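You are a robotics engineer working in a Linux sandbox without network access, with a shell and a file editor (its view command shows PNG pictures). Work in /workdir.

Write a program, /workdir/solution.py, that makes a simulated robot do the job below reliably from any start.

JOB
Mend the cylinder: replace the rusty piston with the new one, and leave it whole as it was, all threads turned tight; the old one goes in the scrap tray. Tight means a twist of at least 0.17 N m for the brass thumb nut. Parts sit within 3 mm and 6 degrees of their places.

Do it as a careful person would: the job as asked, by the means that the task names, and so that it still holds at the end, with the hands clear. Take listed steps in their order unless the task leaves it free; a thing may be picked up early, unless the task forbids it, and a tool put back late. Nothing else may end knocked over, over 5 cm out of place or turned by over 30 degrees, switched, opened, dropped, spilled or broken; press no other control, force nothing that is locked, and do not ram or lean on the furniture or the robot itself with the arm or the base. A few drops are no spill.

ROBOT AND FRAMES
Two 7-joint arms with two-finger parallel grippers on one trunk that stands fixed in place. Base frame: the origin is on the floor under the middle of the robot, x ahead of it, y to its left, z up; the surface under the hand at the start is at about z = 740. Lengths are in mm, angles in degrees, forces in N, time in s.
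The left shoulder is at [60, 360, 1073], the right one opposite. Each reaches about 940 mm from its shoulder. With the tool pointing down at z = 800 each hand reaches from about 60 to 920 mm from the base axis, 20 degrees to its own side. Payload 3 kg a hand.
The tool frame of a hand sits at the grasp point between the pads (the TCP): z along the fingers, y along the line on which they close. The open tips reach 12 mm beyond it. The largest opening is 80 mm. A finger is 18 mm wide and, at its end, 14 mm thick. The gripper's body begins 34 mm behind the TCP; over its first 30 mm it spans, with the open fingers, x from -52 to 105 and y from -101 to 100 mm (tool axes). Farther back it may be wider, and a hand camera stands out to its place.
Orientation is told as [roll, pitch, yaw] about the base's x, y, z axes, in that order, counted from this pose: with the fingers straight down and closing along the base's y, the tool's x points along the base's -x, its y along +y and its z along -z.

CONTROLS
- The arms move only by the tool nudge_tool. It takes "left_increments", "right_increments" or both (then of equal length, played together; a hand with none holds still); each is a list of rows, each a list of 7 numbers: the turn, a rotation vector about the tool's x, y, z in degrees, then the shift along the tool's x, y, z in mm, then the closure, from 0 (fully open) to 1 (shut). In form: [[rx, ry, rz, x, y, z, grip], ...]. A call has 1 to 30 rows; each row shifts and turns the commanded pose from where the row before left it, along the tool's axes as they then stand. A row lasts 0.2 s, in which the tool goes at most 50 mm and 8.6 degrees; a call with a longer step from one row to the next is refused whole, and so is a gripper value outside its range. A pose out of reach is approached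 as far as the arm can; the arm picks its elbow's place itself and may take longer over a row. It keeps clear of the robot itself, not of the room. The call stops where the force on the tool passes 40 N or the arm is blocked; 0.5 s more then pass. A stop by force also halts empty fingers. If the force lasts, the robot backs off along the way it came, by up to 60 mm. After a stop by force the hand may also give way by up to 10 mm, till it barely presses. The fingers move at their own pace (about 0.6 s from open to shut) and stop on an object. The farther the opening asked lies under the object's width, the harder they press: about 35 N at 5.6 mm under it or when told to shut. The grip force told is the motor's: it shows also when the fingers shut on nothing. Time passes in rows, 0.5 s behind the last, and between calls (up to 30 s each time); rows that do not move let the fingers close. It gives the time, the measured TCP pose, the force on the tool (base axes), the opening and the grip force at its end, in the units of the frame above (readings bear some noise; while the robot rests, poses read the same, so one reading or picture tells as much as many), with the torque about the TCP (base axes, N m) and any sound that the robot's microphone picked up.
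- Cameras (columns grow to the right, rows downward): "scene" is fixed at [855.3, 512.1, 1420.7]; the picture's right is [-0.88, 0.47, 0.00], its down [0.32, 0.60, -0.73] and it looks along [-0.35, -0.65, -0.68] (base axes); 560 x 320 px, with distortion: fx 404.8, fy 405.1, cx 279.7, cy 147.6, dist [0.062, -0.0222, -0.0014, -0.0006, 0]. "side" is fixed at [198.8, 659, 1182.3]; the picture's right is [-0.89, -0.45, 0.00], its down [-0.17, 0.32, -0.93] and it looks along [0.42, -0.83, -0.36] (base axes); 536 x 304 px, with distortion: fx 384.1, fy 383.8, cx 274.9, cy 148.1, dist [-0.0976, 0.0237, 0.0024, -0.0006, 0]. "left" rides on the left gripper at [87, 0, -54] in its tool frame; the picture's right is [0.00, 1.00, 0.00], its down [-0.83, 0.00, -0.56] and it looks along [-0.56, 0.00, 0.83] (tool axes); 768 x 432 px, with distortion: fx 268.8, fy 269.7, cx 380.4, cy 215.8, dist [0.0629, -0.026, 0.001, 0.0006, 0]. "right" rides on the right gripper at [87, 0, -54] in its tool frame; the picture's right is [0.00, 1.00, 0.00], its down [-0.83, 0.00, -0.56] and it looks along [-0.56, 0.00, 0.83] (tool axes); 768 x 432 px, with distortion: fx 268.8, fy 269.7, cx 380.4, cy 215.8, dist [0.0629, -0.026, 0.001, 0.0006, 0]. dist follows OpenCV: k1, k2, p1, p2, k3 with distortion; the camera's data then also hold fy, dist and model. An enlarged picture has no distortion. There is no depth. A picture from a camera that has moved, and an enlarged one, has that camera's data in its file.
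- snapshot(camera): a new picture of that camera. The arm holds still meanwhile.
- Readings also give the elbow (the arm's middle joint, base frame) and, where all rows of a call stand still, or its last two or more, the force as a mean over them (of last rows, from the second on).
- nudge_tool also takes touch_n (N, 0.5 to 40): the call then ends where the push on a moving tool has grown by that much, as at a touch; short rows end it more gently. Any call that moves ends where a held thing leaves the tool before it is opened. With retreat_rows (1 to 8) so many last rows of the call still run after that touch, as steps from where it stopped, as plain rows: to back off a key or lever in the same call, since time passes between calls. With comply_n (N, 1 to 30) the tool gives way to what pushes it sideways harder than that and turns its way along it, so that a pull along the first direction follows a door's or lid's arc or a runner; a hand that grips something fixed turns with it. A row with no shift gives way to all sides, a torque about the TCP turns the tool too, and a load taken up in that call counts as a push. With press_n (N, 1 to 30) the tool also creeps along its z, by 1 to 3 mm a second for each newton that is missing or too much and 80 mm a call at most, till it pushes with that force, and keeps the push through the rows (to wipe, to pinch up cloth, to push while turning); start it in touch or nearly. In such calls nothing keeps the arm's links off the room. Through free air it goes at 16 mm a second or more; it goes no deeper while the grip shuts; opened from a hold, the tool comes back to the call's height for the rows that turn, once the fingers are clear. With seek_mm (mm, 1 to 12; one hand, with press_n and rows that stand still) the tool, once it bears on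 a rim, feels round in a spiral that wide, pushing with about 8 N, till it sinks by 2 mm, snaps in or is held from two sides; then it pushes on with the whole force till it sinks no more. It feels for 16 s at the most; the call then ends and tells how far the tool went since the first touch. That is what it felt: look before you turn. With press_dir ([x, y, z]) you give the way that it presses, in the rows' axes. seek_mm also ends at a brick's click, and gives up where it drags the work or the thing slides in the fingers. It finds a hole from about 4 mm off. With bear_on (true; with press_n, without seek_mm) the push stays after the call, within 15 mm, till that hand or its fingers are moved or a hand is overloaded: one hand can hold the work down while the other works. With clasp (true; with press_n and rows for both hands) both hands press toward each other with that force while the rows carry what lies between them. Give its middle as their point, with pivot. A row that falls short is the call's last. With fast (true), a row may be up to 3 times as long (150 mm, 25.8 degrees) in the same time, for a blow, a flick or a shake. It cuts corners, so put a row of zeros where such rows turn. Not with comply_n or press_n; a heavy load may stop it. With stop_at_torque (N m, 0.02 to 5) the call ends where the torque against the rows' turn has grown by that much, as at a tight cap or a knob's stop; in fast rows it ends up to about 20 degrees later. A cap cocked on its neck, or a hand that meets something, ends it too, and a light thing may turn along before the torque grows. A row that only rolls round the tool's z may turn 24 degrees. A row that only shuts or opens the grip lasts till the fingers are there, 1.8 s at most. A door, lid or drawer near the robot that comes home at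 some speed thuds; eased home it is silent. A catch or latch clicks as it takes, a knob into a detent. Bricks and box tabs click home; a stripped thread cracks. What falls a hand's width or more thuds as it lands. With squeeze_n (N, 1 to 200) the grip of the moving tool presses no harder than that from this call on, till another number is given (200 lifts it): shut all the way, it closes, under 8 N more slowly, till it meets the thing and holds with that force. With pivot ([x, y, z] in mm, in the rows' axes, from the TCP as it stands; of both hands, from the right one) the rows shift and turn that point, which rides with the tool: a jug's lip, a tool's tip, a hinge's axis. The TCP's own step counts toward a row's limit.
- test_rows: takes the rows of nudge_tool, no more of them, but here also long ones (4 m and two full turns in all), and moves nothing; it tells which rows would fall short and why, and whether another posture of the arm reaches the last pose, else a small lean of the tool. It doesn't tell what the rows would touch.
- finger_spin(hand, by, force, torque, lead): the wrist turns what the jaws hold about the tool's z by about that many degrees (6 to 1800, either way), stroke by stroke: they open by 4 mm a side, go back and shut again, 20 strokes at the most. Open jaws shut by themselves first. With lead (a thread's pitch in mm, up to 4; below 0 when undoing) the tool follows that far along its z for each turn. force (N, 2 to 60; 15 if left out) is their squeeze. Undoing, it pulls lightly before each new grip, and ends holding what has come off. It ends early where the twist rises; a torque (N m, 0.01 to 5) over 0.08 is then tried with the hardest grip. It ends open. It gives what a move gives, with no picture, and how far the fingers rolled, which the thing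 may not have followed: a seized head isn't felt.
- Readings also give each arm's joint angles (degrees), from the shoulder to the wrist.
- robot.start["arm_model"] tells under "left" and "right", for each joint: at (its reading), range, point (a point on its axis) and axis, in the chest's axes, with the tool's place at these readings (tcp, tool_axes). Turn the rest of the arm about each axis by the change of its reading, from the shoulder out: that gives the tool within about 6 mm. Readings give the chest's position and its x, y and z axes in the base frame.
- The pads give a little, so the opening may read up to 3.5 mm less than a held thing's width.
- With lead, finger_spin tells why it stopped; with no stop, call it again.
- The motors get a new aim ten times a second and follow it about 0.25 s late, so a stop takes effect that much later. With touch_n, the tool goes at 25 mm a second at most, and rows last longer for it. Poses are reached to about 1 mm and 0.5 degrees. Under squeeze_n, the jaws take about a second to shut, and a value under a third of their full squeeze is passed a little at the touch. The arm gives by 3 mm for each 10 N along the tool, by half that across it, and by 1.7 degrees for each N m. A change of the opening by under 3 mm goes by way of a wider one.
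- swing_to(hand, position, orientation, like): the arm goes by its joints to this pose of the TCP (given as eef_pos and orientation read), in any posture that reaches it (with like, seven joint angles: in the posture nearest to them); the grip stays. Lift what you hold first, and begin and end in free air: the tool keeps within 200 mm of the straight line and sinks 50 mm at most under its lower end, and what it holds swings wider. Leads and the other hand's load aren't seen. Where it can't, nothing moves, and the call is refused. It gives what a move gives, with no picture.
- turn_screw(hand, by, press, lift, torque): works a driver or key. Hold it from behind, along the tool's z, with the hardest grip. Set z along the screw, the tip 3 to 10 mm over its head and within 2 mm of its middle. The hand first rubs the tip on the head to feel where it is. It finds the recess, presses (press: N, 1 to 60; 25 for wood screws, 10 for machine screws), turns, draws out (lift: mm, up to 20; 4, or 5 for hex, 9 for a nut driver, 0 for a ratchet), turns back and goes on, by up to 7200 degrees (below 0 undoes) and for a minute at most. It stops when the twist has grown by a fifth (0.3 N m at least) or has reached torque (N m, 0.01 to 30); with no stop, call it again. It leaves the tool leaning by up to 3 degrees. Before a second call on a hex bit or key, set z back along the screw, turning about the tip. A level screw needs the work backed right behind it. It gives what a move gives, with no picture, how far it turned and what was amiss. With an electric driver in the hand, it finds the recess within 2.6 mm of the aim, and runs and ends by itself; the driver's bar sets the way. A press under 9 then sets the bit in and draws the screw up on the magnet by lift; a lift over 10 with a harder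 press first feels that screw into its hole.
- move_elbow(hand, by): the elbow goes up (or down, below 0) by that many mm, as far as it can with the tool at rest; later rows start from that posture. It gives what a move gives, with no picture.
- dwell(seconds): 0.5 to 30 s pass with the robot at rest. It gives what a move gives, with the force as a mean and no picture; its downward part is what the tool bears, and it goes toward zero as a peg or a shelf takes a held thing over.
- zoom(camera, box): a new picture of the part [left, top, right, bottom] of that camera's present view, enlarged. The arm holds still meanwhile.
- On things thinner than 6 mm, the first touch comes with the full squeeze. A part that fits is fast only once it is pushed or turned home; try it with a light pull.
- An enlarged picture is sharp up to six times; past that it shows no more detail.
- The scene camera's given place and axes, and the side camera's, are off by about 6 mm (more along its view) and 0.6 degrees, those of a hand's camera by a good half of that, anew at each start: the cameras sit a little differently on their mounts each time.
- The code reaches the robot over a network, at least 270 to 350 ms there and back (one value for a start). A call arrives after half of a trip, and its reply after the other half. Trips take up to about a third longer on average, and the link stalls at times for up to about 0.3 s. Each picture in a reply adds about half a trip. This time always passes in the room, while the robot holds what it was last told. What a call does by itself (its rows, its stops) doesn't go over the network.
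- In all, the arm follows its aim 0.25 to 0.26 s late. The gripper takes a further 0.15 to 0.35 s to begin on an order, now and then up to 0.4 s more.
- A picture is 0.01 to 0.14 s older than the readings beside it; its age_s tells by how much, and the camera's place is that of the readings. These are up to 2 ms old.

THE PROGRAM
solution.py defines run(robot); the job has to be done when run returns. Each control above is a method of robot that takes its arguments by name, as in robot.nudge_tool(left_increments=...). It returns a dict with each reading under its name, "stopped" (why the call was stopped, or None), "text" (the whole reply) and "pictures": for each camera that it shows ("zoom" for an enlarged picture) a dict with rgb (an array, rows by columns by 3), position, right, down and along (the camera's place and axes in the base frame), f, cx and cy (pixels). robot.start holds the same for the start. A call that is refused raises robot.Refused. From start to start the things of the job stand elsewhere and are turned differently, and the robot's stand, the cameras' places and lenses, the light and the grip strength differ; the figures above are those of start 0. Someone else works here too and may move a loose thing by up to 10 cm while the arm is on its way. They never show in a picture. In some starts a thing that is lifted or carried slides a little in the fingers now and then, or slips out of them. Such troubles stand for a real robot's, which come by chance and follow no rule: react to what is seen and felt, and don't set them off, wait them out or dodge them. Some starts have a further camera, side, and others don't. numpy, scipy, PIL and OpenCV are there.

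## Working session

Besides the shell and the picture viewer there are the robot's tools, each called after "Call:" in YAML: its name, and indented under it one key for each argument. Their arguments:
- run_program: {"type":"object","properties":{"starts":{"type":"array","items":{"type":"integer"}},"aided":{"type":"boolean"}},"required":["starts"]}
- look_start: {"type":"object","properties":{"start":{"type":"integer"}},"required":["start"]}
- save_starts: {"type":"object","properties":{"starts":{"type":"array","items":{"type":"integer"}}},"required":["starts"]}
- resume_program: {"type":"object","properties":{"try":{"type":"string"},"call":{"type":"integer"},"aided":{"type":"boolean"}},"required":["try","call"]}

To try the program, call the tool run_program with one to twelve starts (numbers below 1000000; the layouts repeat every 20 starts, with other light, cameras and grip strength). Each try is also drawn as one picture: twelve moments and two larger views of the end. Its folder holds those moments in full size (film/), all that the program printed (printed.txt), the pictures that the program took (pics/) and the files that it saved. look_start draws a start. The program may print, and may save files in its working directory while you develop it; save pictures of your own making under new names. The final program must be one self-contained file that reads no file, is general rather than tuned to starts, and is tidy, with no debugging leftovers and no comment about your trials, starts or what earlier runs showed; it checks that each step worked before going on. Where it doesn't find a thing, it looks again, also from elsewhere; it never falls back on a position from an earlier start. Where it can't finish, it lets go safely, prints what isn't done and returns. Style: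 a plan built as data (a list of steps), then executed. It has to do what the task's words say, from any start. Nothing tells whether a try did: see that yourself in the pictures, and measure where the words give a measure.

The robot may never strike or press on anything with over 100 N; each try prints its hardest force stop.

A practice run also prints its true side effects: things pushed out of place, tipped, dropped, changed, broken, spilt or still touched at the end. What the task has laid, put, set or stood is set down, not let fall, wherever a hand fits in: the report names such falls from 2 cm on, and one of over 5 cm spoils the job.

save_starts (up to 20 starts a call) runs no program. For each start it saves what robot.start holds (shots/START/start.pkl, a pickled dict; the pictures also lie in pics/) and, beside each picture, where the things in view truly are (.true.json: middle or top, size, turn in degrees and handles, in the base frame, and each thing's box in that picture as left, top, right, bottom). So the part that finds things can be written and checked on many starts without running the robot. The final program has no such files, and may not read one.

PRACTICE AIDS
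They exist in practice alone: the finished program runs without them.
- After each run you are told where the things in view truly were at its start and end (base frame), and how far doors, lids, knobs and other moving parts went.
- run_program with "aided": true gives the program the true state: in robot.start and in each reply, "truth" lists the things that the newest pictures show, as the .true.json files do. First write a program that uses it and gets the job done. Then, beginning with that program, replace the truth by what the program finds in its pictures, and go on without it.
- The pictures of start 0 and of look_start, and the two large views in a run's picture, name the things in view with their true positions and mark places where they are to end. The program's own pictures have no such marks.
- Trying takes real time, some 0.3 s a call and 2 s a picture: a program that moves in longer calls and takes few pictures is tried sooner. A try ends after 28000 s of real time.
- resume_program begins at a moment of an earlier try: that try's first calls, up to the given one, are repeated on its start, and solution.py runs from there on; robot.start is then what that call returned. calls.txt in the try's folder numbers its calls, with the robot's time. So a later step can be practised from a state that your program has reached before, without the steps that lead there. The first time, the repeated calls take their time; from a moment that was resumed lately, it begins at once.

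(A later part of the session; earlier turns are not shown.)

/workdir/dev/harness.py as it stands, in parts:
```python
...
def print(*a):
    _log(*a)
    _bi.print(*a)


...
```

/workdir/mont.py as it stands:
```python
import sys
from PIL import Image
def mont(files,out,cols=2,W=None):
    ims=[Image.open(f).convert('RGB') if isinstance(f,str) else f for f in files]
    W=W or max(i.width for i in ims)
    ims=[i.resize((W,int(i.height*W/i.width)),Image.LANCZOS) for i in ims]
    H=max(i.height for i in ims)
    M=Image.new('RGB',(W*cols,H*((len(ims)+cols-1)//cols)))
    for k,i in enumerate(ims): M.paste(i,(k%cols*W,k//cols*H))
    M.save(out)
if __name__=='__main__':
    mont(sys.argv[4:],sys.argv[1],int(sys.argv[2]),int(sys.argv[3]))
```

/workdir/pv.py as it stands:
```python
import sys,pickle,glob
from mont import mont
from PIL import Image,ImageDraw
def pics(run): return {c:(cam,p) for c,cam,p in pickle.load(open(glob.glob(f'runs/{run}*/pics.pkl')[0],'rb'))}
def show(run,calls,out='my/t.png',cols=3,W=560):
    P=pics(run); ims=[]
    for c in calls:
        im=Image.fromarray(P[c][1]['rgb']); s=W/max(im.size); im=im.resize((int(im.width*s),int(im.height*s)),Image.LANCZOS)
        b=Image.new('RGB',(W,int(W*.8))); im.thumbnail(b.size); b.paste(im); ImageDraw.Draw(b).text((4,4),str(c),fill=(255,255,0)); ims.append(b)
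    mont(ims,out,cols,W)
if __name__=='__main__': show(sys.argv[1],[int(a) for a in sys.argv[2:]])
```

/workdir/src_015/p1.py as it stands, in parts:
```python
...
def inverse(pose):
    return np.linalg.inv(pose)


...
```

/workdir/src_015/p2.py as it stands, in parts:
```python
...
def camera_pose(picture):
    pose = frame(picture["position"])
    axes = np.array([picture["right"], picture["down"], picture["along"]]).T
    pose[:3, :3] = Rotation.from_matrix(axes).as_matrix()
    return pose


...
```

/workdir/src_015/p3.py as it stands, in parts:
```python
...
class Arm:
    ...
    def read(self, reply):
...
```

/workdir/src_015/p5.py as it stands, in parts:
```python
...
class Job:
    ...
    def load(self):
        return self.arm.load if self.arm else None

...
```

```bash
cd /workdir && awk '/STEP 6/,/STEP 8/' runs/015_start68/log.txt | cut -c1-230 | sed 's/ J\[.*\] E\[[^]]*\]//' | head -150
```

```text
STEP 6 at call 128: put the rusty piston in the tray
  #129 t342.3 l n10  p[587.9, 113.2, 1009.4] o[0.2, 0.0, -25.1] F[1.1, 0.1, -0.4] Tz-0.01 op68.0
  #130 snapshot {'camera': 'left'}
     fit_plate: 80.0 [699.89  57.89 752.  ] yaw 90.66 tilt 0.0 d [-0.99 -0.5 ] 0.07 
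     take_in: first nut [561. -51. 752.]; second nut [580. 190. 752.]; cover [700. 249. 752.]; scrap tray [ 721. -117.  752.]; new piston [637. 357. 752.] 
     pick: rusty piston -> tray: right [700.88  58.39 858.  ] tyaw 45.6 lean 0.0 hold (0, 0, 72.0) short 0.0 exact True grip turn [0. 0. 0.] 
  #131 t347.6 l n15  p[351.9, 481.0, 1099.9] o[-0.5, -0.1, -0.5] F[0.7, -0.5, 0.0] Tz0.01 op68.0
  #132 t349.3 r n1  p[353.1, -481.1, 1101.0] o[0.0, 0.4, 0.4] F[-0.26, 0.18, -0.2] Tz0.02 op34.1
  #133 t354.1 r n20  p[701.1, 59.5, 913.6] o[0.2, -0.2, 45.3] F[0.4, -0.1, 1.0] Tz0.01 op34.1
  #134 zoom {'camera': 'right', 'box': [160, 0, 581, 354]}
     fit_plate: 80.0 [701.26  58.55 752.  ] yaw 90.56 tilt 0.0 d [0.38 0.16] -0.02 
  #135 t357.9 r n11 {'touch_n': 6.0} p[700.6, 57.2, 858.0] o[-0.3, 0.0, 45.8] F[0.1, -0.4, -0.4] Tz0.0 op34.1
  #136 t358.9 r n1 {'touch_n': 6.0} p[700.5, 57.5, 857.1] o[0.2, 0.3, 45.8] F[-1.1, -0.9, -0.5] Tz0.0 op34.1
  #137 t360.0 r n1 {'touch_n': 6.0} p[701.7, 58.4, 858.5] o[0.0, -0.3, 45.3] F[0.5, -0.9, -0.5] Tz-0.01 op34.1
  #138 t361.5 r n1 {'squeeze_n': 200.0} p[701.6, 58.3, 858.3] o[0.1, -0.2, 45.3] F[-0.07, 0.05, -0.25] Tz-0.01 op11.4
  #139 t366.0 r n18 {'touch_n': 9.0} p[701.9, 58.1, 912.8] o[0.1, -0.2, 45.3] F[0.7, -0.9, -0.9] Tz-0.05 op8.9
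  #140 t369.5 r n13  p[721.6, -116.4, 880.1] o[-0.2, -0.1, 17.7] F[0.7, -0.5, -1.0] Tz0.01 op8.9
     carry: [ 721.03 -117.29  756.  ] yaw 17.53 tilt 0.0 
  #141 snapshot {'camera': 'right'}
  #142 t373.0 r n10 {'touch_n': 4.0} p[721.4, -116.8, 851.4] o[-0.3, -0.1, 17.7] F[0.7, 0.8, -0.5] Tz0.0 op8.9 STOP stopped in row 10 (right hand): TOUCH
Setback while trying to put the rusty piston in the tray: the rusty piston did not touch down where it should.
  #143 t375.1 r n6  p[721.4, -118.2, 969.6] o[-0.2, 0.0, 17.7] F[0.2, -0.2, -1.4] Tz0.0 op8.9
  #144 t377.0 r n5  p[595.9, -9.5, 1011.0] o[0.1, -0.2, 33.0] F[1.0, -0.8, -1.6] Tz-0.02 op8.9
  #145 snapshot {'camera': 'right'}
     fit_plate: 80.0 [701.7   57.71 752.  ] yaw 90.40 tilt 0.0 d [ 0.82 -0.68] -0.18 
     take_in: first nut [561. -51. 752.]; second nut [580. 190. 752.]; cover [700. 249. 752.]; scrap tray [ 721. -117.  752.]; new piston [637. 357. 752.] 
  #146 t380.7 r n9  p[722.0, -116.4, 877.5] o[0.3, 0.1, 47.5] F[-0.1, 0.9, -0.6] Tz0.01 op8.9
     carry: [ 721.03 -117.29  756.  ] yaw 47.53 tilt 0.0 
  #147 snapshot {'camera': 'right'}
  #148 t384.0 r n9 {'touch_n': 4.0} p[722.0, -116.8, 851.7] o[-0.2, 0.2, 47.5] F[0.2, 0.5, 0.7] Tz0.01 op8.9 STOP stopped in row 9 (right hand): TOUCH
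Setback while trying to put the rusty piston in the tray: the rusty piston did not touch down where it should.
  #149 t386.1 r n6  p[721.2, -117.5, 970.2] o[-0.1, 0.3, 47.5] F[0.2, 0.4, -2.5] Tz0.0 op8.9
  #150 t388.0 r n5  p[595.5, -10.4, 1011.0] o[0.0, 0.1, 33.2] F[0.3, -0.3, -1.6] Tz0.03 op8.7
  #151 snapshot {'camera': 'right'}
     fit_plate: 80.0 [701.42  57.69 752.  ] yaw 90.38 tilt 0.0 d [ 0.53 -0.7 ] -0.20 
     take_in: first nut [561. -51. 752.]; second nut [580. 190. 752.]; cover [700. 249. 752.]; scrap tray [ 721. -117.  752.]; new piston [637. 357. 752.] 
  #152 t392.3 r n12  p[722.6, -117.2, 878.3] o[0.2, -0.3, -27.3] F[-0.7, 0.1, -0.6] Tz-0.01 op8.7
     carry: [ 721.03 -117.29  756.  ] yaw -27.47 tilt 0.0 
  #153 snapshot {'camera': 'right'}
  #154 t395.4 r n9 {'touch_n': 4.0} p[722.0, -117.1, 855.4] o[0.2, -0.3, -27.3] F[0.9, 0.7, -0.3] Tz0.01 op8.7 STOP stopped in row 8 (right hand): TOUCH
Setback while trying to put the rusty piston in the tray: the rusty piston did not touch down where it should.
  #155 t397.5 r n6  p[722.3, -116.5, 970.3] o[0.2, 0.3, -27.8] F[-0.4, 0.4, -2.8] Tz0.0 op8.7
  #156 t400.0 r n8  p[596.8, -11.0, 1009.7] o[-0.2, 0.0, 33.3] F[0.7, -0.7, 0.1] Tz0.01 op8.7
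  #157 snapshot {'camera': 'right'}
     fit_plate: 80.0 [701.18  57.51 752.  ] yaw 90.42 tilt 0.0 d [ 0.29 -0.88] -0.17 
     take_in: first nut [561. -51. 752.]; second nut [580. 190. 752.]; cover [700. 249. 752.]; scrap tray [ 721. -117.  752.]; new piston [637. 357. 752.] 
  #158 t404.0 r n10  p[721.9, -116.2, 879.8] o[-0.2, 0.0, 77.6] F[-0.6, 0.9, -1.0] Tz0.0 op8.7
     carry: [ 721.03 -117.29  756.  ] yaw 77.53 tilt 0.0 
  #159 snapshot {'camera': 'right'}
  #160 t407.1 r n9 {'touch_n': 4.0} p[720.7, -116.9, 855.1] o[-0.1, 0.0, 77.6] F[0.0, 0.3, 0.1] Tz0.05 op8.7 STOP stopped in row 8 (right hand): TOUCH
Setback while trying to put the rusty piston in the tray: the rusty piston did not touch down where it should.
  #161 t409.2 r n6  p[720.6, -116.4, 970.6] o[0.0, 0.0, 77.6] F[-0.1, 0.9, -1.6] Tz0.0 op8.7
  #162 t411.3 r n6  p[597.8, -9.9, 1009.4] o[0.3, 0.0, 32.8] F[0.6, -1.2, -1.1] Tz-0.01 op8.7
  #163 snapshot {'camera': 'right'}
     fit_plate: 80.0 [701.42  57.65 752.  ] yaw 90.50 tilt 0.0 d [ 0.53 -0.74] -0.08 
     take_in: first nut [561. -51. 752.]; second nut [580. 190. 752.]; cover [700. 249. 752.]; scrap tray [ 721. -117.  752.]; new piston [637. 357. 752.] 
  #164 t416.2 r n14  p[719.9, -116.1, 880.0] o[-0.2, 0.1, 107.4] F[-0.3, 0.0, -1.2] Tz0.0 op8.7
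     carry: [ 721.03 -117.29  756.  ] yaw 107.53 tilt 0.0 
  #165 snapshot {'camera': 'right'}
  #166 t419.6 r n10 {'touch_n': 4.0} p[721.1, -117.3, 855.4] o[-0.1, 0.1, 107.9] F[0.1, -0.7, 0.2] Tz-0.02 op8.7 STOP stopped in row 9 (right hand): TOUCH
Setback while trying to put the rusty piston in the tray: the rusty piston did not touch down where it should.
  #167 t421.7 r n6  p[722.0, -116.5, 969.5] o[0.4, 0.2, 107.9] F[0.0, 0.0, -2.0] Tz-0.01 op8.7
  #168 t424.6 r n10  p[595.5, -10.2, 1011.2] o[-0.1, -0.1, 33.3] F[-0.7, 0.5, -0.8] Tz0.01 op8.7
  #169 snapshot {'camera': 'right'}
     fit_plate: 80.0 [701.31  57.52 752.  ] yaw 90.45 tilt 0.0 d [ 0.42 -0.87] -0.13 
     take_in: first nut [561. -51. 752.]; second nut [580. 190. 752.]; cover [700. 249. 752.]; scrap tray [ 721. -117.  752.]; new piston [637. 357. 752.] 
  #170 t430.1 r n18  p[720.8, -118.3, 879.6] o[0.0, 0.0, -72.7] F[0.3, 0.1, -1.6] Tz0.02 op8.6
     carry: [ 721.03 -117.29  756.  ] yaw -72.47 tilt 0.0 
  #171 snapshot {'camera': 'right'}
  #172 t433.0 r n10 {'touch_n': 4.0} p[721.4, -117.2, 858.7] o[0.1, 0.0, -72.7] F[0.3, -0.1, -0.6] Tz0.01 op8.6 STOP stopped in row 7 (right hand): TOUCH
Setback while trying to put the rusty piston in the tray: the rusty piston did not touch down where it should.
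  #173 t435.2 r n6  p[721.0, -117.6, 970.1] o[-0.1, 0.0, -72.7] F[1.0, -0.4, -1.2] Tz-0.01 op8.6
  #174 t438.9 r n14  p[595.6, -9.5, 1011.2] o[-0.1, -0.4, 33.1] F[0.0, -0.1, -1.9] Tz-0.01 op8.6
  #175 snapshot {'camera': 'right'}
     fit_plate: 80.0 [701.29  57.88 752.  ] yaw 90.49 tilt 0.0 d [ 0.41 -0.51] -0.09 
     take_in: first nut [561. -51. 752.]; second nut [580. 190. 752.]; cover [700. 249. 752.]; scrap tray [ 721. -117.  752.]; new piston [637. 357. 752.] 
  #176 t444.7 r n18  p[720.4, -116.2, 877.8] o[0.1, -0.1, 137.4] F[-0.1, 0.6, 0.8] Tz0.01 op0.1 STOP stopped in row 18 (right hand): the held thing left the tool
Setback while trying to put the rusty piston in the tray: the rusty piston slipped out of the fingers.
  #177 t446.5 r n1  p[720.3, -116.2, 877.9] o[0.1, -0.1, 137.4] F[0.03, -0.07, -0.01] Tz0.02 op10.1
  #178 t447.8 r n2  p[720.1, -116.3, 908.9] o[0.1, -0.1, 137.4] F[-0.9, 0.0, -0.4] Tz-0.02 op10.1
  #179 t452.7 r n20  p[604.5, -73.4, 1011.7] o[0.0, 0.3, -20.0] F[-0.3, -0.3, 0.0] Tz0.03 op10.1
  #180 snapshot {'camera': 'right'}
     candidates: rusty piston  
  #181 t456.5 r n11  p[659.0, -224.6, 1010.5] o[0.1, 0.2, 60.5] F[0.4, 0.2, -1.0] Tz-0.02 op10.1
  #182 snapshot {'camera': 'right'}
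     candidates: rusty piston [ 721. -115.  784.] 
  #183 t460.6 r n12  p[690.6, -98.3, 908.9] o[0.0, -0.2, -30.0] F[-0.2, -0.1, -0.7] Tz0.03 op10.1
  #184 zoom {'camera': 'right', 'box': [300, 130, 464, 278]}
  #185 t463.6 r n7  p[688.1, -127.2, 910.0] o[-0.2, -0.1, 20.6] F[-0.5, 0.8, -0.3] Tz-0.01 op10.1
  #186 zoom {'camera': 'right', 'box': [300, 131, 463, 278]}
  #187 t466.7 r n7  p[709.1, -148.6, 909.9] o[0.0, -0.2, 70.5] F[-0.1, -0.2, -0.5] Tz0.0 op10.1
  #188 zoom {'camera': 'right', 'box': [299, 131, 462, 278]}
     fit_outline: rust n3 [ 721.44 -115.52  757.79] yaw 0.00 tilt 0.0 miss 0.34 d [ 0.33 -0.23 13.84] 
     measure: rust n3 [ 721.44 -115.52  757.79] yaw 0.00 tilt 0.0 axis [0. 0. 1.] 
     settle: rusty piston fitted False proud 0.0 [ 721.44 -115.52  756.  ] yaw 0.00 tilt 0.0 
     pick: rusty piston -> tray: right [ 721.44 -115.52  828.  ] tyaw 180.0 lean 0.0 hold (0, 0, 72.0) short 0.0 exact True grip turn [0. 0. 0.] 
  #189 t470.2 r n6  p[597.9, -9.4, 1010.2] o[-0.2, 0.2, 32.7] F[-0.1, -1.1, -0.3] Tz0.02 op10.1
  #190 snapshot {'camera': 'right'}
     fit_plate: 80.0 [701.55  57.69 752.  ] yaw 90.57 tilt 0.0 d [ 0.66 -0.7 ] -0.01 
     take_in: first nut [561. -51. 752.]; second nut [580. 190. 752.]; cover [700. 249. 752.]; scrap tray [ 721. -117.  752.]; rusty piston [ 721. -116.  756.]; new piston [637. 357. 752.] 
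     pick: rusty piston -> tray: right [ 721.44 -115.52  828.  ] tyaw 180.0 lean 0.0 hold (0, 0, 72.0) short 0.0 exact True grip turn [0. 0. 0.] 
  #191 t473.2 r n1  p[597.3, -9.4, 1009.8] o[-0.1, 0.2, 33.0] F[-0.17, 0.0, 0.04] Tz0.05 op34.2
  #192 t478.3 r n21  p[721.7, -115.1, 883.0] o[-0.1, 0.0, -180.0] F[0.1, 1.1, 0.8] Tz-0.04 op34.2
  #193 zoom {'camera': 'right', 'box': [320, 111, 445, 280]}
     fit_outline: rust n1 [ 720.28 -114.83  756.  ] yaw 0.00 tilt 0.0 miss 0.31 d [-1.16  0.69  0.  ] 
  #194 t482.1 r n11 {'touch_n': 6.0} p[720.1, -114.3, 828.8] o[-0.1, -0.1, 180.0] F[-0.7, -0.6, 0.0] Tz0.03 op34.2
  #195 t483.8 r n1 {'squeeze_n': 200.0} p[720.0, -114.6, 828.4] o[-0.1, -0.1, 180.0] F[-0.02, 0.03, -0.29] Tz0.01 op11.5
  #196 t485.2 r n3 {'touch_n': 9.0} p[720.1, -114.8, 837.3] o[-0.1, -0.1, 180.0] F[0.0, -0.4, -1.6] Tz0.01 op11.5
  #197 t492.4 r n30  p[720.6, -117.7, 880.3] o[0.1, -0.3, 17.9] F[-0.7, -0.4, 0.0] Tz-0.01 op11.5
     carry: [ 721.03 -117.29  756.  ] yaw 17.53 tilt 0.0 
  #198 snapshot {'camera': 'right'}
  #199 t495.9 r n10 {'touch_n': 4.0} p[721.8, -116.5, 843.0] o[-0.1, 0.2, 16.9] F[0.7, -0.8, -1.5] Tz-0.01 op11.5
  #200 t499.1 r n22 {'touch_n': 3.0} p[721.8, -115.4, 828.4] o[-0.1, 0.3, 17.4] F[-0.8, 0.2, -0.8] Tz-0.03 op11.5 STOP stopped in row 12 (right hand): TOUCH
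  #201 t500.6 r n1  p[721.8, -115.4, 828.4] o[-0.1, 0.2, 17.4] F[0.1, -0.04, -0.21] Tz0.0 op33.6
  #202 t502.1 r n3  p[721.2, -115.9, 883.0] o[-0.1, 0.2, 17.4] F[-0.5, 0.3, -0.5] Tz0.0 op33.6
  #203 t504.5 r n7  p[602.3, -74.4, 1009.3] o[0.2, 0.0, -19.9] F[-0.3, 0.2, 0.5] Tz0.04 op33.6
  #204 snapshot {'camera': 'right'}
     candidates: rusty piston  
  #205 t508.4 r n11  p[660.7, -223.7, 1011.0] o[0.0, 0.0, 60.5] F[-0.5, 0.8, -0.2] Tz-0.01 op33.6
  #206 snapshot {'camera': 'right'}
     candidates: rusty piston [ 721. -117.  783.] 
  #207 t512.6 r n12  p[689.3, -99.2, 910.6] o[-0.3, -0.1, -29.9] F[0.6, -0.1, 0.2] Tz-0.01 op33.6
  #208 zoom {'camera': 'right', 'box': [301, 131, 463, 277]}
  #209 t515.5 r n7  p[687.1, -129.1, 909.7] o[0.2, -0.3, 20.6] F[-0.4, 0.0, 0.0] Tz0.0 op33.6
  #210 zoom {'camera': 'right', 'box': [299, 130, 462, 277]}
  #211 t518.4 r n7  p[707.4, -150.0, 910.4] o[0.1, 0.2, 70.3] F[-1.1, 1.3, -0.5] Tz0.01 op33.6
  #212 zoom {'camera': 'right', 'box': [298, 132, 460, 278]}
     fit_outline: rust n3 [ 720.38 -116.56  757.44] yaw 0.00 tilt 0.0 miss 0.39 d [ 0.35 -0.28 13.76] 
     measure: rust n3 [ 720.38 -116.56  757.44] yaw 0.00 tilt 0.0 axis [0. 0. 1.] 
     settle: rusty piston fitted False proud 0.0 [ 720.38 -116.56  756.  ] yaw 0.00 tilt 0.0 
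STEP 7 at call 212: fit the new piston
  #213 t521.2 r n6  p[596.3, -10.3, 1010.6] o[-0.4, -0.1, 32.4] F[0.0, -0.8, -0.4] Tz0.05 op33.6
  #214 snapshot {'camera': 'right'}
     fit_plate: 80.0 [701.28  57.76 752.  ] yaw 90.61 tilt 0.0 d [ 0.39 -0.63] 0.03 
     take_in: first nut [561. -51. 752.]; second nut [580. 190. 752.]; cover [700. 249. 752.]; scrap tray [ 721. -117.  752.]; rusty piston [ 720. -117.  756.]; new piston [637. 357. 752.] 
     pick: new piston -> cylinder: left [636.56 356.59 824.  ] tyaw 0.0 lean 0.0 hold (0, 0, 72.0) short 0.0 exact True grip turn [0. 0. 0.] 
  #215 t527.1 r n18  p[354.7, -481.7, 1097.6] o[0.6, 0.0, 0.6] F[-0.1, -0.5, 0.5] Tz-0.02 op33.6
  #216 t528.6 l n1  p[351.8, 480.8, 1100.2] o[-0.3, 0.0, -0.5] F[-0.09, -0.2, 0.25] Tz-0.05 op33.7
  #217 t532.1 l n13  p[635.3, 356.8, 878.7] o[0.1, 0.0, 0.2] F[-0.7, -0.3, -0.2] Tz0.01 op33.7
  #218 zoom {'camera': 'left', 'box': [326, 127, 436, 239]}
     fit_outline: blue n1 [637.21 356.92 752.  ] yaw 0.00 tilt 0.0 miss 0.15 d [0.65 0.32 0.  ] 
  #219 t535.9 l n11 {'touch_n': 6.0} p[638.4, 356.0, 824.3] o[-0.1, -0.1, -0.2] F[0.3, 0.1, 0.6] Tz0.01 op33.7
  #220 t537.1 l n1 {'touch_n': 6.0} p[637.9, 356.9, 823.3] o[-0.1, -0.1, -0.2] F[-0.8, -0.3, 0.1] Tz-0.02 op33.7
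  #221 t538.7 l n1 {'squeeze_n': 200.0} p[637.8, 356.9, 823.3] o[-0.1, -0.1, 0.3] F[-0.15, 0.11, 0.31] Tz-0.02 op11.5
  #222 t540.2 l n3 {'touch_n': 9.0} p[637.5, 357.1, 833.0] o[-0.1, -0.1, 0.3] F[-0.1, 0.5, -1.0] Tz-0.01 op11.5
  #223 zoom {'camera': 'left', 'box': [309, 152, 457, 300]}
     fit_outline: blue n1 [637.11 356.34 761.57] yaw 0.30 tilt 0.1 miss 0.12 d [ 0.07 -0.36 -0.02] 
     see_grip: [ 0.64 -0.36 71.32] vs grip [ 0.71  0.   71.3 ] turn [ 0.   -0.05 -0.  ] 
  #224 t543.3 l n14  p[638.7, 349.5, 970.7] o[0.0, 0.1, -0.7] F[0.3, -2.5, 0.2] Tz0.01 op0.0 STOP stopped in row 7 (left hand): the held thing left the tool
Setback while trying to fit the new piston: the new piston slipped out of the fingers.
```

```bash
cd /workdir && grep -n "#243" runs/015_start64/log.txt; ls runs/015_start64 | head -30; sed -n 236,246p runs/015_start64/calls.txt | cut -c1-400; cat > t16.py <<'E'
import pickle,glob,sys,numpy as np
exec(''.join(open(f).read() for f in sorted(glob.glob('src/p*.py'))))
np.set_printoptions(precision=2,suppress=True)
st=pickle.load(open('runs/015_start64/state_10.pkl','rb'))[2]
m=np.mean(st['arms']['right']['mounts'],axis=0)
for n,c,p in pickle.load(open('runs/015_start64/pics.pkl','rb')):
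    if n in (238,240,242,246): print(n,c,(camera_pose(p)@inverse(m))[:3,3],p.get('age_s'))
E
python3 t16.py
```

```text
377:  #243 t592.6 r n12 {'touch_n': 6.0} p[480.3, 45.9, 764.3] o[0.2, 0.2, 60.0] F[-0.7, 1.0, 1.6] Tz-0.01 op33.4 J[29, 37, 14, 117, -18, 28, -4] E[276, -218, 1274] STOP stopped in row 12 (right hand): the force on the tool passed its limit at 40 N (the readings are from after the stop)
calls.txt
film
film.png
log.txt
pics
pics.pkl
printed.txt
solution.py
state_0.pkl
state_1.pkl
state_10.pkl
state_11.pkl
state_12.pkl
state_13.pkl
state_14.pkl
state_15.pkl
state_2.pkl
state_3.pkl
state_4.pkl
state_5.pkl
state_6.pkl
state_7.pkl
state_8.pkl
state_9.pkl
236 579.8 s nudge_tool
237 581.1 s nudge_tool
238 581.5 s zoom
239 584.4 s nudge_tool
240 584.7 s snapshot
241 588.6 s nudge_tool
242 589.0 s zoom
243 592.6 s nudge_tool
244 595.0 s nudge_tool
245 597.6 s nudge_tool
246 598.0 s snapshot
238 right [ 487.95 -170.62  922.06] 0.043
240 right [ 385.46 -188.49 1011.31] 0.039
242 right [480.02  52.04 825.26] 0.052
246 right [ 384.6  -188.37 1008.69] 0.041
```

```bash
cd /workdir && grep -n -B4 -A14 -E "left the tool|slipped" runs/015_start71/log.txt | grep -E "left the tool|slipped|settle|measure|op0\.|STEP" | cut -c1-220; for s in 60 61 62 63 64 65 66 67 68 69 70 71; do echo == $s; grep -E "leave_nut" runs/015_start$s/log.txt | awk '{printf "%s/%s ", $5,$7}'; echo; grep -c seek_mm runs/015_start$s/log.txt; done
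```

```text
107:  #67 t186.5 l n13 {'touch_n': 4.0} p[560.3, -9.8, 787.1] o[0.2, 0.2, -30.0] F[-0.2, -0.6, 0.5] Tz0.01 op0.2 J[30, 38, 6, 110, -8, 33, 12] E[278, 222, 1275] STOP stopped in row 11 (left hand): the held thing left the
108:Setback while trying to take off the first nut: the first nut slipped out of the fingers.
217:  #146 t421.8 l n17  p[580.7, 309.0, 850.9] o[0.2, 0.6, -0.2] F[1.4, -0.4, -0.6] Tz-0.02 op0.0 J[0, 17, 5, 133, -3, 31, 8] E[232, 352, 1351] STOP stopped in row 17 (left hand): the held thing left the tool
218:     TEXT time: 421.8 | left joints allow a turn about the tool's z of: [250.0, -150.0] | heard: thud | stopped in row 17 (left hand): the held thing left the tool; the commanded pose is now the measured one
219:Setback while trying to take off the second nut: the second nut slipped out of the fingers.
259:Setback while trying to take off the cover: the cover slipped out of the fingers.
386:  #251 t631.6 l n20  p[560.1, 8.5, 913.2] o[0.0, -0.1, -44.3] F[-0.2, 0.3, 0.7] Tz0.0 op0.1 J[24, 22, 12, 113, -6, 45, -5] E[229, 266, 1336] STOP stopped in row 7 (left hand): the held thing left the tool
387:Setback while trying to screw on the first nut: the first nut slipped out of the fingers.
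== 60
0.80/0.14 0.10/0.14 0.25/-0.77 0.19/0.01 0.22/-0.84 0.35/-0.04 
0
== 61
-0.08/0.14 -0.13/0.14 -0.11/0.01 -0.33/-0.02 -0.21/-0.13 -0.24/-0.04 
2
== 62
0.03/0.14 0.18/0.14 0.05/0.06 -0.33/0.01 -0.03/-0.07 -0.12/-0.01 
1
== 63
0.20/0.14 0.72/0.14 0.40/-0.01 0.60/0.02 0.37/-0.07 0.44/-0.06 
2
== 64
0.03/0.14 0.20/0.14 0.04/0.02 -0.17/0.02 -0.01/-0.08 -0.02/-0.01 
2
== 65
0.91/0.14 0.70/0.14 0.09/0.04 0.16/0.01 -0.21/-0.10 0.09/-0.05 
0
== 66
0.09/0.14 0.37/0.14 -0.26/0.05 0.27/-0.01 0.11/-0.04 0.17/-0.07 
2
== 67
0.12/0.14 -0.27/0.14 -0.90/0.02 -0.34/0.02 -0.15/-0.07 -0.75/-0.02 
1
== 68
0.80/0.14 0.77/0.14 0.14/0.00 0.11/-0.04 0.04/-0.09 -0.18/-0.06 
2
== 69
0.54/0.14 0.16/0.14 0.46/0.06 0.11/0.03 0.15/-0.02 0.46/-0.01 
1
== 70
0.52/0.14 0.97/0.14 1.07/0.01 0.80/0.01 1.33/-0.06 0.65/-0.03 
3
== 71
0.81/0.14 0.61/0.14 0.74/0.05 0.40/-0.02 0.50/-0.09 0.16/-0.05 
1
```

```bash
cd /workdir && for f in runs/01[0125]_start*/log.txt; do grep -H -E "left the tool" $f | grep -v TEXT | sed -E 's/ J\[.*\] E\[[^]]*\]//; s/runs.//; s/.log.txt//' | cut -c1-170; done; echo; for f in runs/01[25]_start*/log.txt; do grep -H -A40 "slipped" $f | grep -E "slipped|settle" | sed -E 's/runs.//; s/.log.txt//' | cut -c1-150; done; sed -n 250,262p runs/015_start71/log.txt | cut -c1-200
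```

```text
012_start25:  #72 t193.4 r n29  p[560.5, 2.3, 912.5] o[0.1, -0.3, -159.0] F[0.4, 0.2, 1.0] Tz0.0 op0.2 j7 -132.5 STOP stopped in row 7 (right hand): the held thing left t
012_start32:  #71 t195.2 l n15  p[580.5, -68.9, 823.5] o[-0.1, 0.3, -0.1] F[-0.5, -0.5, 0.0] Tz-0.01 op0.0 j7 33.3 STOP stopped in row 15 (left hand): the held thing left
012_start32:  #257 t627.5 l n16  p[541.3, -30.3, 913.1] o[0.1, -0.3, -0.6] F[0.4, -0.5, 0.1] Tz0.0 op0.0 j7 34.5 STOP stopped in row 7 (left hand): the held thing left th
012_start35:  #172 t434.9 l n21  p[715.9, 167.7, 985.4] o[13.4, -7.0, -4.2] F[-1.0, 0.7, 0.5] Tz-0.02 op0.1 j7 16.1 STOP stopped in row 9 (left hand): the held thing left
012_start39:  #231 t609.6 r n27  p[577.8, 21.6, 913.2] o[0.4, -0.2, 36.2] F[0.0, 0.8, 0.5] Tz0.04 op0.1 j7 -27.2 STOP stopped in row 8 (right hand): the held thing left t
015_start68:  #176 t444.7 r n18  p[720.4, -116.2, 877.8] o[0.1, -0.1, 137.4] F[-0.1, 0.6, 0.8] Tz0.01 op0.1 STOP stopped in row 18 (right hand): the held thing left the t
015_start68:  #224 t543.3 l n14  p[638.7, 349.5, 970.7] o[0.0, 0.1, -0.7] F[0.3, -2.5, 0.2] Tz0.01 op0.0 STOP stopped in row 7 (left hand): the held thing left the tool
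015_start71:  #67 t186.5 l n13 {'touch_n': 4.0} p[560.3, -9.8, 787.1] o[0.2, 0.2, -30.0] F[-0.2, -0.6, 0.5] Tz0.01 op0.2 STOP stopped in row 11 (left hand): the held thin
015_start71:  #146 t421.8 l n17  p[580.7, 309.0, 850.9] o[0.2, 0.6, -0.2] F[1.4, -0.4, -0.6] Tz-0.02 op0.0 STOP stopped in row 17 (left hand): the held thing left the too
015_start71:  #251 t631.6 l n20  p[560.1, 8.5, 913.2] o[0.0, -0.1, -44.3] F[-0.2, 0.3, 0.7] Tz0.0 op0.1 STOP stopped in row 7 (left hand): the held thing left the tool

012_start25:Setback while trying to take off the first nut: the first nut slipped out of the fingers.
012_start25-     settle: first nut fitted False proud 0.0 [513.29 -28.86 766.5 ] yaw 0.00 tilt 0.0 
012_start25-     settle: first nut fitted False proud 0.0 [513.18 -28.97 768.33] yaw 0.00 tilt 0.0 
012_start32:Setback while trying to take off the first nut: the first nut slipped out of the fingers.
012_start32-     settle: first nut fitted False proud 0.0 [579.87 -69.75 752.  ] yaw 0.00 tilt 0.0 
012_start32:Setback while trying to screw on the second nut: the second nut slipped out of the fingers.
012_start32-     settle: second nut fitted False proud 0.0 [537.83 -39.81 765.72] yaw -86.52 tilt 92.0 
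012_start35:Setback while trying to fit the new piston: the new piston slipped out of the fingers.
012_start35-     settle: new piston fitted False proud 0.0 [714.09 157.98 762.45] yaw -56.81 tilt 100.1 
012_start39:Setback while trying to screw on the first nut: the first nut slipped out of the fingers.
012_start39-     settle: first nut fitted False proud 0.0 [574.42  34.98 766.04] yaw -39.08 tilt 94.3 
015_start68:Setback while trying to put the rusty piston in the tray: the rusty piston slipped out of the fingers.
015_start68-     settle: rusty piston fitted False proud 0.0 [ 721.44 -115.52  756.  ] yaw 0.00 tilt 0.0 
015_start68:Setback while trying to fit the new piston: the new piston slipped out of the fingers.
015_start68-     settle: new piston fitted False proud 0.0 [637.3  356.87 752.  ] yaw 0.00 tilt 0.0 
015_start71:Setback while trying to take off the first nut: the first nut slipped out of the fingers.
015_start71-     settle: first nut fitted False proud 0.0 [568.87  -7.26 766.82] yaw -7.16 tilt 95.8 
015_start71:Setback while trying to take off the second nut: the second nut slipped out of the fingers.
015_start71-     settle: second nut fitted False proud 0.0 [588.82 298.23 752.  ] yaw 0.00 tilt 0.0 
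015_start71:Setback while trying to take off the cover: the cover slipped out of the fingers.
015_start71-     settle: cover fitted False proud 0.0 [560.11 -90.26 752.  ] yaw -45.00 tilt 0.0 
015_start71:Setback while trying to screw on the first nut: the first nut slipped out of the fingers.
015_start71-     settle: first nut fitted False proud 0.0 [555.59   4.76 752.  ] yaw 0.00 tilt 0.0 
  #167 zoom {'camera': 'left', 'box': [291, 253, 470, 418]}
     fit_outline: brass n1 [668.37 156.91 886.45] yaw 40.79 tilt 0.2 miss 0.03 d [-0.03 -0.06  0.37] 
     see_grip: [ 0.3  -0.03 20.73] vs grip [ 0.24  0.   21.1 ] turn [-0.    0.16  0.  ] 
  #168 t463.4 l n17  p[560.6, -88.3, 827.5] o[-0.2, 0.1, -45.0] F[0.9, -0.6, -3.1] Tz0.0 op49.8 J[22, 42, 22, 98, -21, 44, 9] E[298, 230, 1257]
     carry: [560. -90. 752.] yaw -45.00 tilt 0.0 
  #169 zoom {'camera': 'left', 'box': [291, 254, 470, 419]}
     fit_outline: brass n1 [560.02 -88.32 801.93] yaw -44.96 tilt 0.5 miss 0.03 d [-0.21  0.2  -4.87] 
     see_grip: [ 0.59 -0.01 25.61] vs grip [ 0.24  0.   21.1 ] turn [0.   0.43 0.  ] 
  #170 t467.6 l n11 {'touch_n': 4.0} p[560.2, -90.2, 784.4] o[0.4, -0.2, -45.0] F[0.3, -1.6, 0.4] Tz0.02 op23.8 J[23, 47, 21, 96, -24, 41, 12] E[310, 221, 1233] STOP stopped in row 11 (left hand): TOU
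Setback while trying to take off the cover: the cover slipped out of the fingers.
  #171 t469.0 l n1  p[560.2, -90.1, 784.4] o[0.4, -0.2, -44.9] F[0.29, -0.16, 0.05] Tz0.0 op32.6 J[23, 47, 21, 96, -24, 41, 12] E[310, 221, 1233]
  #172 t471.1 l n7  p[560.9, -90.8, 910.7] o[0.4, -0.2, -44.9] F[1.0, 0.0, -1.3] Tz0.04 op32.6 J[20, 35, 25, 97, -18, 52, 8] E[274, 245, 1290]
  #173 t472.9 l n5  p[543.5, 33.0, 1008.1] o[-0.1, -0.5, -82.5] F[0.1, -0.7, 0.1] Tz0.02 op32.6 J[0, 12, 35, 116, -8, 55, -43] E[189, 310, 1368]
```

```bash
cd /workdir && sed -n 108,190p runs/015_start71/log.txt | cut -c1-200 | grep -v "zoom\|snapshot" ; cat pv2.py
```

```text
Setback while trying to take off the first nut: the first nut slipped out of the fingers.
  #68 t187.9 l n1  p[560.0, -9.6, 787.5] o[0.3, 0.1, -30.0] F[-0.64, 0.22, 1.19] Tz0.0 op10.3 J[30, 38, 6, 110, -8, 33, 12] E[280, 226, 1275]
  #69 t190.2 l n7  p[560.8, -9.5, 908.1] o[0.2, 0.2, -30.0] F[-0.4, 0.1, -0.8] Tz0.0 op10.3 J[28, 24, 8, 111, -5, 46, 10] E[231, 252, 1326]
  #70 t192.6 l n8  p[531.7, 110.8, 1010.7] o[0.2, 0.0, -76.8] F[0.9, 0.3, -0.3] Tz0.01 op10.3 J[16, 1, 12, 126, -1, 52, -48] E[140, 320, 1386]
     candidates: first nut  
  #72 t196.3 l n11  p[436.7, -17.1, 1011.0] o[0.0, 0.0, 4.0] F[1.0, 0.7, -0.4] Tz0.0 op10.3 J[25, 2, 20, 126, -1, 52, 50] E[127, 299, 1386]
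     candidates: first nut [579.  -9. 764.] 
  #74 t200.2 l n12  p[576.3, 38.1, 909.1] o[-0.3, 0.1, -85.8] F[-0.2, -0.5, 0.1] Tz0.04 op10.3 J[12, 23, 21, 114, -11, 45, -46] E[246, 289, 1334]
  #76 t202.8 l n7  p[541.0, 19.5, 910.1] o[-0.2, -0.1, -35.0] F[0.5, 0.7, 0.6] Tz-0.02 op10.3 J[22, 20, 14, 119, -7, 42, 5] E[221, 273, 1344]
  #78 t205.5 l n7  p[533.4, -21.2, 910.2] o[0.2, 0.0, 14.4] F[-0.2, 0.6, -0.9] Tz0.01 op10.3 J[32, 22, 7, 114, -4, 44, 56] E[218, 250, 1335]
     fit_outline: brass n3 [578.33  -8.51 755.27] yaw 0.00 tilt 0.0 miss 0.76 d [-0.5  -0.02 -1.4 ] 
     measure: brass n3 [568.87  -7.26 766.82] yaw -7.16 tilt 95.8 axis [ 0.99 -0.12 -0.1 ] (6.4s)
     settle: first nut fitted False proud 0.0 [568.87  -7.26 766.82] yaw -7.16 tilt 95.8 
  #80 t214.5 l n7  p[550.6, 197.3, 1010.3] o[-0.2, -0.2, -18.4] F[-0.7, -0.3, 0.3] Tz0.01 op10.3 J[15, -1, 3, 130, 0, 52, 0] E[130, 335, 1392]
     fit_plate: 80.0 [668.45 157.2  752.  ] yaw 40.80 tilt 0.0 d [-0.23  0.18] 0.09 
     take_in: first nut [569.  -7. 767.]; scrap tray [710. -68. 752.]; new piston [677. 301. 752.] 
     pick: first nut -> mat: left [576.6   -8.23 771.46] tyaw -7.2 lean 14.2 hold (0, 0, 9.25) short 5.75 exact False grip turn [  0. 110.   0.] (33.3s)
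  #82 t246.3 l n1  p[550.8, 196.4, 1010.6] o[0.1, -0.3, -18.3] F[0.08, -0.13, 0.08] Tz-0.03 op33.0 J[16, -1, 3, 130, 0, 51, 0] E[130, 335, 1392]
  #83 t249.3 l n11  p[576.6, -8.1, 826.1] o[-0.2, -14.1, -7.1] F[-1.0, -0.2, 1.2] Tz-0.03 op33.0 J[34, 32, 1, 117, -21, 20, 47] E[258, 228, 1294]
     fit_outline: brass n1 [568.46  -7.13 766.82] yaw -7.16 tilt 95.8 miss 0.06 d [-0.41  0.12  0.  ] 
  #85 t252.9 l n11 {'touch_n': 6.0} p[575.8, -8.5, 771.2] o[-0.2, -14.1, -7.1] F[0.3, -0.4, 0.5] Tz0.01 op33.0 J[36, 39, -1, 114, -22, 15, 49] E[275, 206, 1267]
  #86 t254.3 l n1 {'squeeze_n': 200.0} p[575.7, -8.6, 771.1] o[0.3, -14.2, -7.3] F[-0.15, -0.15, 0.43] Tz-0.01 op23.7 J[36, 39, -2, 114, -23, 15, 49] E[277, 207, 1265]
  #87 t255.6 l n3 {'touch_n': 9.0} p[573.8, -8.7, 780.0] o[0.3, -14.2, -7.3] F[0.1, 0.5, -0.3] Tz-0.05 op23.7 J[36, 38, -1, 115, -23, 16, 49] E[270, 209, 1271]
  #88 t262.3 l n18  p[520.3, 230.1, 1146.5] o[0.1, -0.2, -90.1] F[1.3, 0.7, -0.6] Tz0.02 op23.7 J[13, -15, 2, 124, 1, 71, -75] E[59, 355, 1401]
  #89 t264.8 r n1  p[349.8, -480.3, 1098.7] o[-0.4, -0.3, 0.0] F[-0.17, 0.09, -0.18] Tz0.01 op32.5 J[-13, -46, -8, 154, -6, 71, -17] E[-109, -330, 1353]
  #90 t269.2 r n18  p[519.2, -182.5, 1150.3] o[55.3, 0.1, 0.1] F[-0.5, 0.3, 0.2] Tz-0.01 op32.5 J[5, -15, -1, 132, 60, 72, -21] E[58, -361, 1400]
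  #91 t273.8 l n15  p[520.2, 31.1, 1050.9] o[-0.2, -54.9, -89.8] F[0.4, 0.6, -0.3] Tz0.0 op23.7 J[29, -1, -4, 132, 74, 50, -117] E[132, 326, 1387]
  #92 t275.8 r n6  p[520.1, -18.4, 1078.8] o[55.1, 0.2, 0.1] F[0.2, -0.9, 0.3] Tz0.04 op32.5 J[15, -2, 11, 130, 73, 51, -22] E[118, -327, 1394]
  #93 t278.4 r n9 {'touch_n': 6.0} p[520.4, 16.5, 1053.5] o[55.1, 0.2, 0.1] F[0.0, 0.3, -0.1] Tz-0.01 op32.5 J[17, 2, 14, 128, 76, 46, -24] E[146, -313, 1387]
  #94 t279.4 r n1 {'touch_n': 6.0} p[520.7, 17.2, 1053.5] o[55.1, 0.2, 0.1] F[-0.2, 0.0, 0.2] Tz0.02 op32.5 J[17, 3, 14, 127, 76, 46, -24] E[146, -313, 1387]
  #95 t280.7 r n1 {'squeeze_n': 200.0} p[520.6, 17.6, 1053.1] o[54.9, -0.2, -0.3] F[0.09, -0.85, -0.16] Tz-0.01 op24.0 J[18, 2, 14, 128, 76, 45, -24] E[143, -314, 1384]
  #96 t282.1 l n1  p[520.5, 31.7, 1050.2] o[-0.3, -54.8, -89.7] F[-0.6, 0.51, 0.55] Tz0.02 op33.0 J[29, -1, -4, 132, 74, 50, -117] E[131, 325, 1390]
  #97 t283.1 l n1  p[520.5, 31.8, 1050.3] o[-0.3, -54.8, -89.7] F[0.05, -0.19, -0.06] Tz0.01 op33.0 J[29, -1, -4, 132, 74, 50, -117] E[131, 325, 1390]
  #98 t287.5 l n17  p[520.0, 229.0, 1146.7] o[0.2, -0.3, -89.9] F[0.6, 0.5, 0.3] Tz0.02 op33.0 J[12, -15, 3, 124, 1, 71, -75] E[55, 354, 1401]
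  #99 t291.7 r n17  p[520.6, -182.2, 1151.7] o[-0.2, 0.3, 0.1] F[-0.3, -1.0, 0.2] Tz0.01 op23.9 J[2, -12, 17, 120, 4, 72, 18] E[68, -333, 1399]
  #100 t295.3 l n14  p[350.2, 480.2, 1101.0] o[-0.1, -0.2, -0.1] F[0.1, 0.5, 0.2] Tz-0.01 op33.0 J[-16, -45, -5, 154, -4, 71, -19] E[-99, 321, 1357]
  #101 t298.9 r n13  p[560.9, 10.9, 827.2] o[0.2, -0.5, 15.2] F[0.5, 0.5, -0.7] Tz-0.02 op23.9 J[16, 35, 21, 110, -20, 38, 34] E[285, -261, 1285]
     carry: [560.  10. 752.] yaw 15.00 tilt 0.0 
  #102 t301.8 r n11 {'touch_n': 4.0} p[560.2, 9.4, 785.9] o[0.0, 0.1, 14.9] F[0.8, -0.8, -0.8] Tz-0.01 op23.9 J[18, 40, 19, 109, -21, 34, 35] E[302, -257, 1264]
  #103 t305.1 r n22 {'touch_n': 3.0} p[559.8, 9.4, 770.5] o[0.0, 0.1, 14.8] F[0.8, -0.3, -0.1] Tz-0.02 op23.6 J[18, 42, 18, 109, -22, 33, 36] E[307, -248, 1257] STOP stopped in row 12 (right hand): TO
  #104 t306.4 r n1  p[560.0, 9.4, 770.5] o[-0.2, 0.2, 14.8] F[0.03, -0.04, -0.01] Tz0.01 op32.7 J[19, 42, 18, 108, -22, 34, 36] E[306, -252, 1257]
  #105 t307.8 r n3  p[559.9, 9.0, 825.7] o[-0.2, 0.2, 14.8] F[0.4, 0.7, -0.9] Tz0.01 op32.7 J[17, 35, 20, 110, -19, 38, 34] E[286, -260, 1288]
  #106 t310.4 r n9  p[434.4, 17.6, 1010.0] o[0.2, 0.3, -3.5] F[0.0, 0.9, -1.0] Tz0.01 op32.7 J[17, 2, 28, 126, 0, 52, 49] E[126, -298, 1387]
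     candidates: first nut  
  #108 t314.2 r n11  p[531.6, -113.5, 1009.8] o[-0.1, 0.0, 76.5] F[-0.6, 0.1, -0.9] Tz0.0 op32.7 J[8, 1, 20, 126, -1, 52, -48] E[142, -320, 1385]
     candidates: first nut [560.   8. 761.] 
  #110 t318.0 r n12  p[510.1, 20.2, 909.8] o[-0.3, -0.2, -13.9] F[0.1, 0.0, 0.6] Tz0.01 op32.7 J[26, 20, 15, 118, -8, 43, 60] E[214, -261, 1341]
  #112 t320.7 r n7  p[519.0, -21.7, 911.1] o[0.2, -0.1, 36.8] F[0.1, 0.0, 0.7] Tz0.0 op32.7 J[15, 17, 22, 123, -9, 42, 6] E[214, -287, 1353]
  #114 t323.3 r n7  p[556.7, -42.4, 909.0] o[0.1, 0.2, 86.3] F[-1.3, -0.7, -0.2] Tz-0.02 op32.7 J[4, 22, 29, 118, -15, 44, -43] E[241, -306, 1342]
     fit_outline: brass n2 [559.51   9.09 753.13] yaw 0.00 tilt 0.0 miss 0.06 d [-0.04 -0.   -0.11] 
     measure: brass n2 [559.51   9.09 753.13] yaw 0.00 tilt 0.0 axis [0. 0. 1.] 
     settle: first nut fitted False proud 0.0 [559.51   9.09 752.  ] yaw 0.00 tilt 0.0 
STEP 4 at call 115: take off the second nut
  #116 t326.6 r n6  p[573.8, 75.7, 1010.3] o[0.0, 0.0, 40.2] F[-0.3, -0.6, 0.6] Tz-0.01 op32.7 J[20, 27, 24, 93, -12, 63, 7] E[247, -257, 1318]
     fit_plate: 80.0 [669.29 156.96 752.  ] yaw 40.73 tilt 0.0 d [ 0.61 -0.06] 0.03 
     take_in: first nut [560.   9. 752.]; scrap tray [710. -68. 752.]; new piston [677. 301. 752.] 
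     pick: second nut -> mat: left [702.04 185.71 869.08] tyaw -4.3 lean 0.0 hold (0, 0, 9.25) short 5.75 exact True grip turn [0. 0. 0.] 
  #118 t333.1 r n20  p[350.4, -479.6, 1098.8] o[0.2, -0.1, 0.1] F[0.2, -0.9, -0.4] Tz-0.02 op32.7 J[-14, -45, -7, 154, -5, 71, -18] E[-102, -331, 1352]
  #119 t336.9 l n15  p[700.2, 184.4, 923.0] o[0.4, 0.0, -4.5] F[-0.2, -0.1, -0.3] Tz-0.02 op33.0 J[4, 30, 13, 100, -9, 51, 16] E[284, 326, 1309]
     fit_plate: 80.0 [669.27 156.86 752.  ] yaw 40.91 tilt 0.0 d [ 0.59 -0.16] 0.20 
  #121 t340.4 l n11 {'touch_n': 6.0} p[703.3, 185.7, 868.8] o[-0.2, 0.0, -4.4] F[0.0, 0.5, -0.9] Tz-0.01 op33.0 J[4, 35, 12, 100, -9, 46, 16] E[306, 323, 1285]
  #122 t341.4 l n1 {'touch_n': 6.0} p[702.1, 185.8, 869.0] o[-0.2, 0.0, -4.5] F[-0.6, 0.1, 0.0] Tz-0.01 op33.0 J[4, 35, 12, 100, -9, 46, 16] E[305, 324, 1286]
  #123 t345.1 l n11  p[702.2, 184.4, 869.0] o[0.2, 0.1, 156.3] F[-1.1, -0.7, -0.1] Tz0.01 op33.0 J[-24, 46, 46, 98, -40, 54, -165] E[330, 415, 1248]
  #124 t346.1 l n1 {'touch_n': 6.0} p[701.3, 185.6, 867.8] o[-0.2, 0.0, 156.3] F[-0.2, -0.9, 0.6] Tz0.02 op33.0 J[-24, 46, 46, 98, -40, 54, -165] E[331, 415, 1254]
  #125 t350.3 l n13 {'squeeze_n': 25.0} p[702.2, 186.5, 868.8] o[-0.1, 0.1, 84.1] F[3.2, 1.0, 1.2] Tz0.03 op24.3 J[20, 34, -5, 100, 4, 45, 97] E[297, 284, 1285]
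     turn: -287.8  proud 0.80 twist 0.03 
  #126 t354.4 l n15  p[701.7, 186.2, 868.0] o[-0.1, 0.0, 155.2] F[-0.3, 0.1, 0.7] Tz0.02 op33.5 J[-24, 46, 46, 98, -40, 54, -166] E[329, 418, 1251]
  #127 t358.4 l n14 {'squeeze_n': 25.0} p[702.5, 186.2, 868.9] o[-0.2, -0.2, 84.3] F[3.6, 0.2, 1.8] Tz0.0 op24.3 J[20, 34, -5, 100, 4, 45, 97] E[293, 284, 1289]
     turn: -289.1  proud 1.60 twist -0.00 
import sys
from pv import pics
from mont import mont
from PIL import Image,ImageDraw
def show(items,out='my/t.png',cols=6,W=300,ratio=1.0):
    ims=[]; cache={}
    for run,c in items:
        P=cache.setdefault(run,None) or pics(run); cache[run]=P
        im=Image.fromarray(P[c][1]['rgb']); s=min(W/im.width,W*ratio/im.height); im=im.resize((int(im.width*s),int(im.height*s)),Image.LANCZOS)
        b=Image.new('RGB',(W,int(W*ratio))); b.paste(im); ImageDraw.Draw(b).text((4,4),f'{run[-2:]}#{c}',fill=(255,255,0)); ims.append(b)
    mont(ims,out,cols,W)
def before(run,c,n=3):
    return [(run,k) for k in sorted(pics(run)) if k<=c][-n:]
if __name__=='__main__':
    it=[]
    for a in sys.argv[1:]:
        r,c=a.split(':'); it+=before(r,int(c))
    show(it)
```

```bash
cd /workdir && cat pv.py; python3 pv2.py 015_start71:79 014_start46:473 014_start52:305 014_start43:77 014_start55:431 015_start71:115 014_start55:523 014_start46:558
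```

```text
import sys,pickle,glob
from mont import mont
from PIL import Image,ImageDraw
def pics(run): return {c:(cam,p) for c,cam,p in pickle.load(open(glob.glob(f'runs/{run}*/pics.pkl')[0],'rb'))}
def show(run,calls,out='my/t.png',cols=3,W=560):
    P=pics(run); ims=[]
    for c in calls:
        im=Image.fromarray(P[c][1]['rgb']); s=W/max(im.size); im=im.resize((int(im.width*s),int(im.height*s)),Image.LANCZOS)
        b=Image.new('RGB',(W,int(W*.8))); im.thumbnail(b.size); b.paste(im); ImageDraw.Draw(b).text((4,4),str(c),fill=(255,255,0)); ims.append(b)
    mont(ims,out,cols,W)
if __name__=='__main__': show(sys.argv[1],[int(a) for a in sys.argv[2:]])
```

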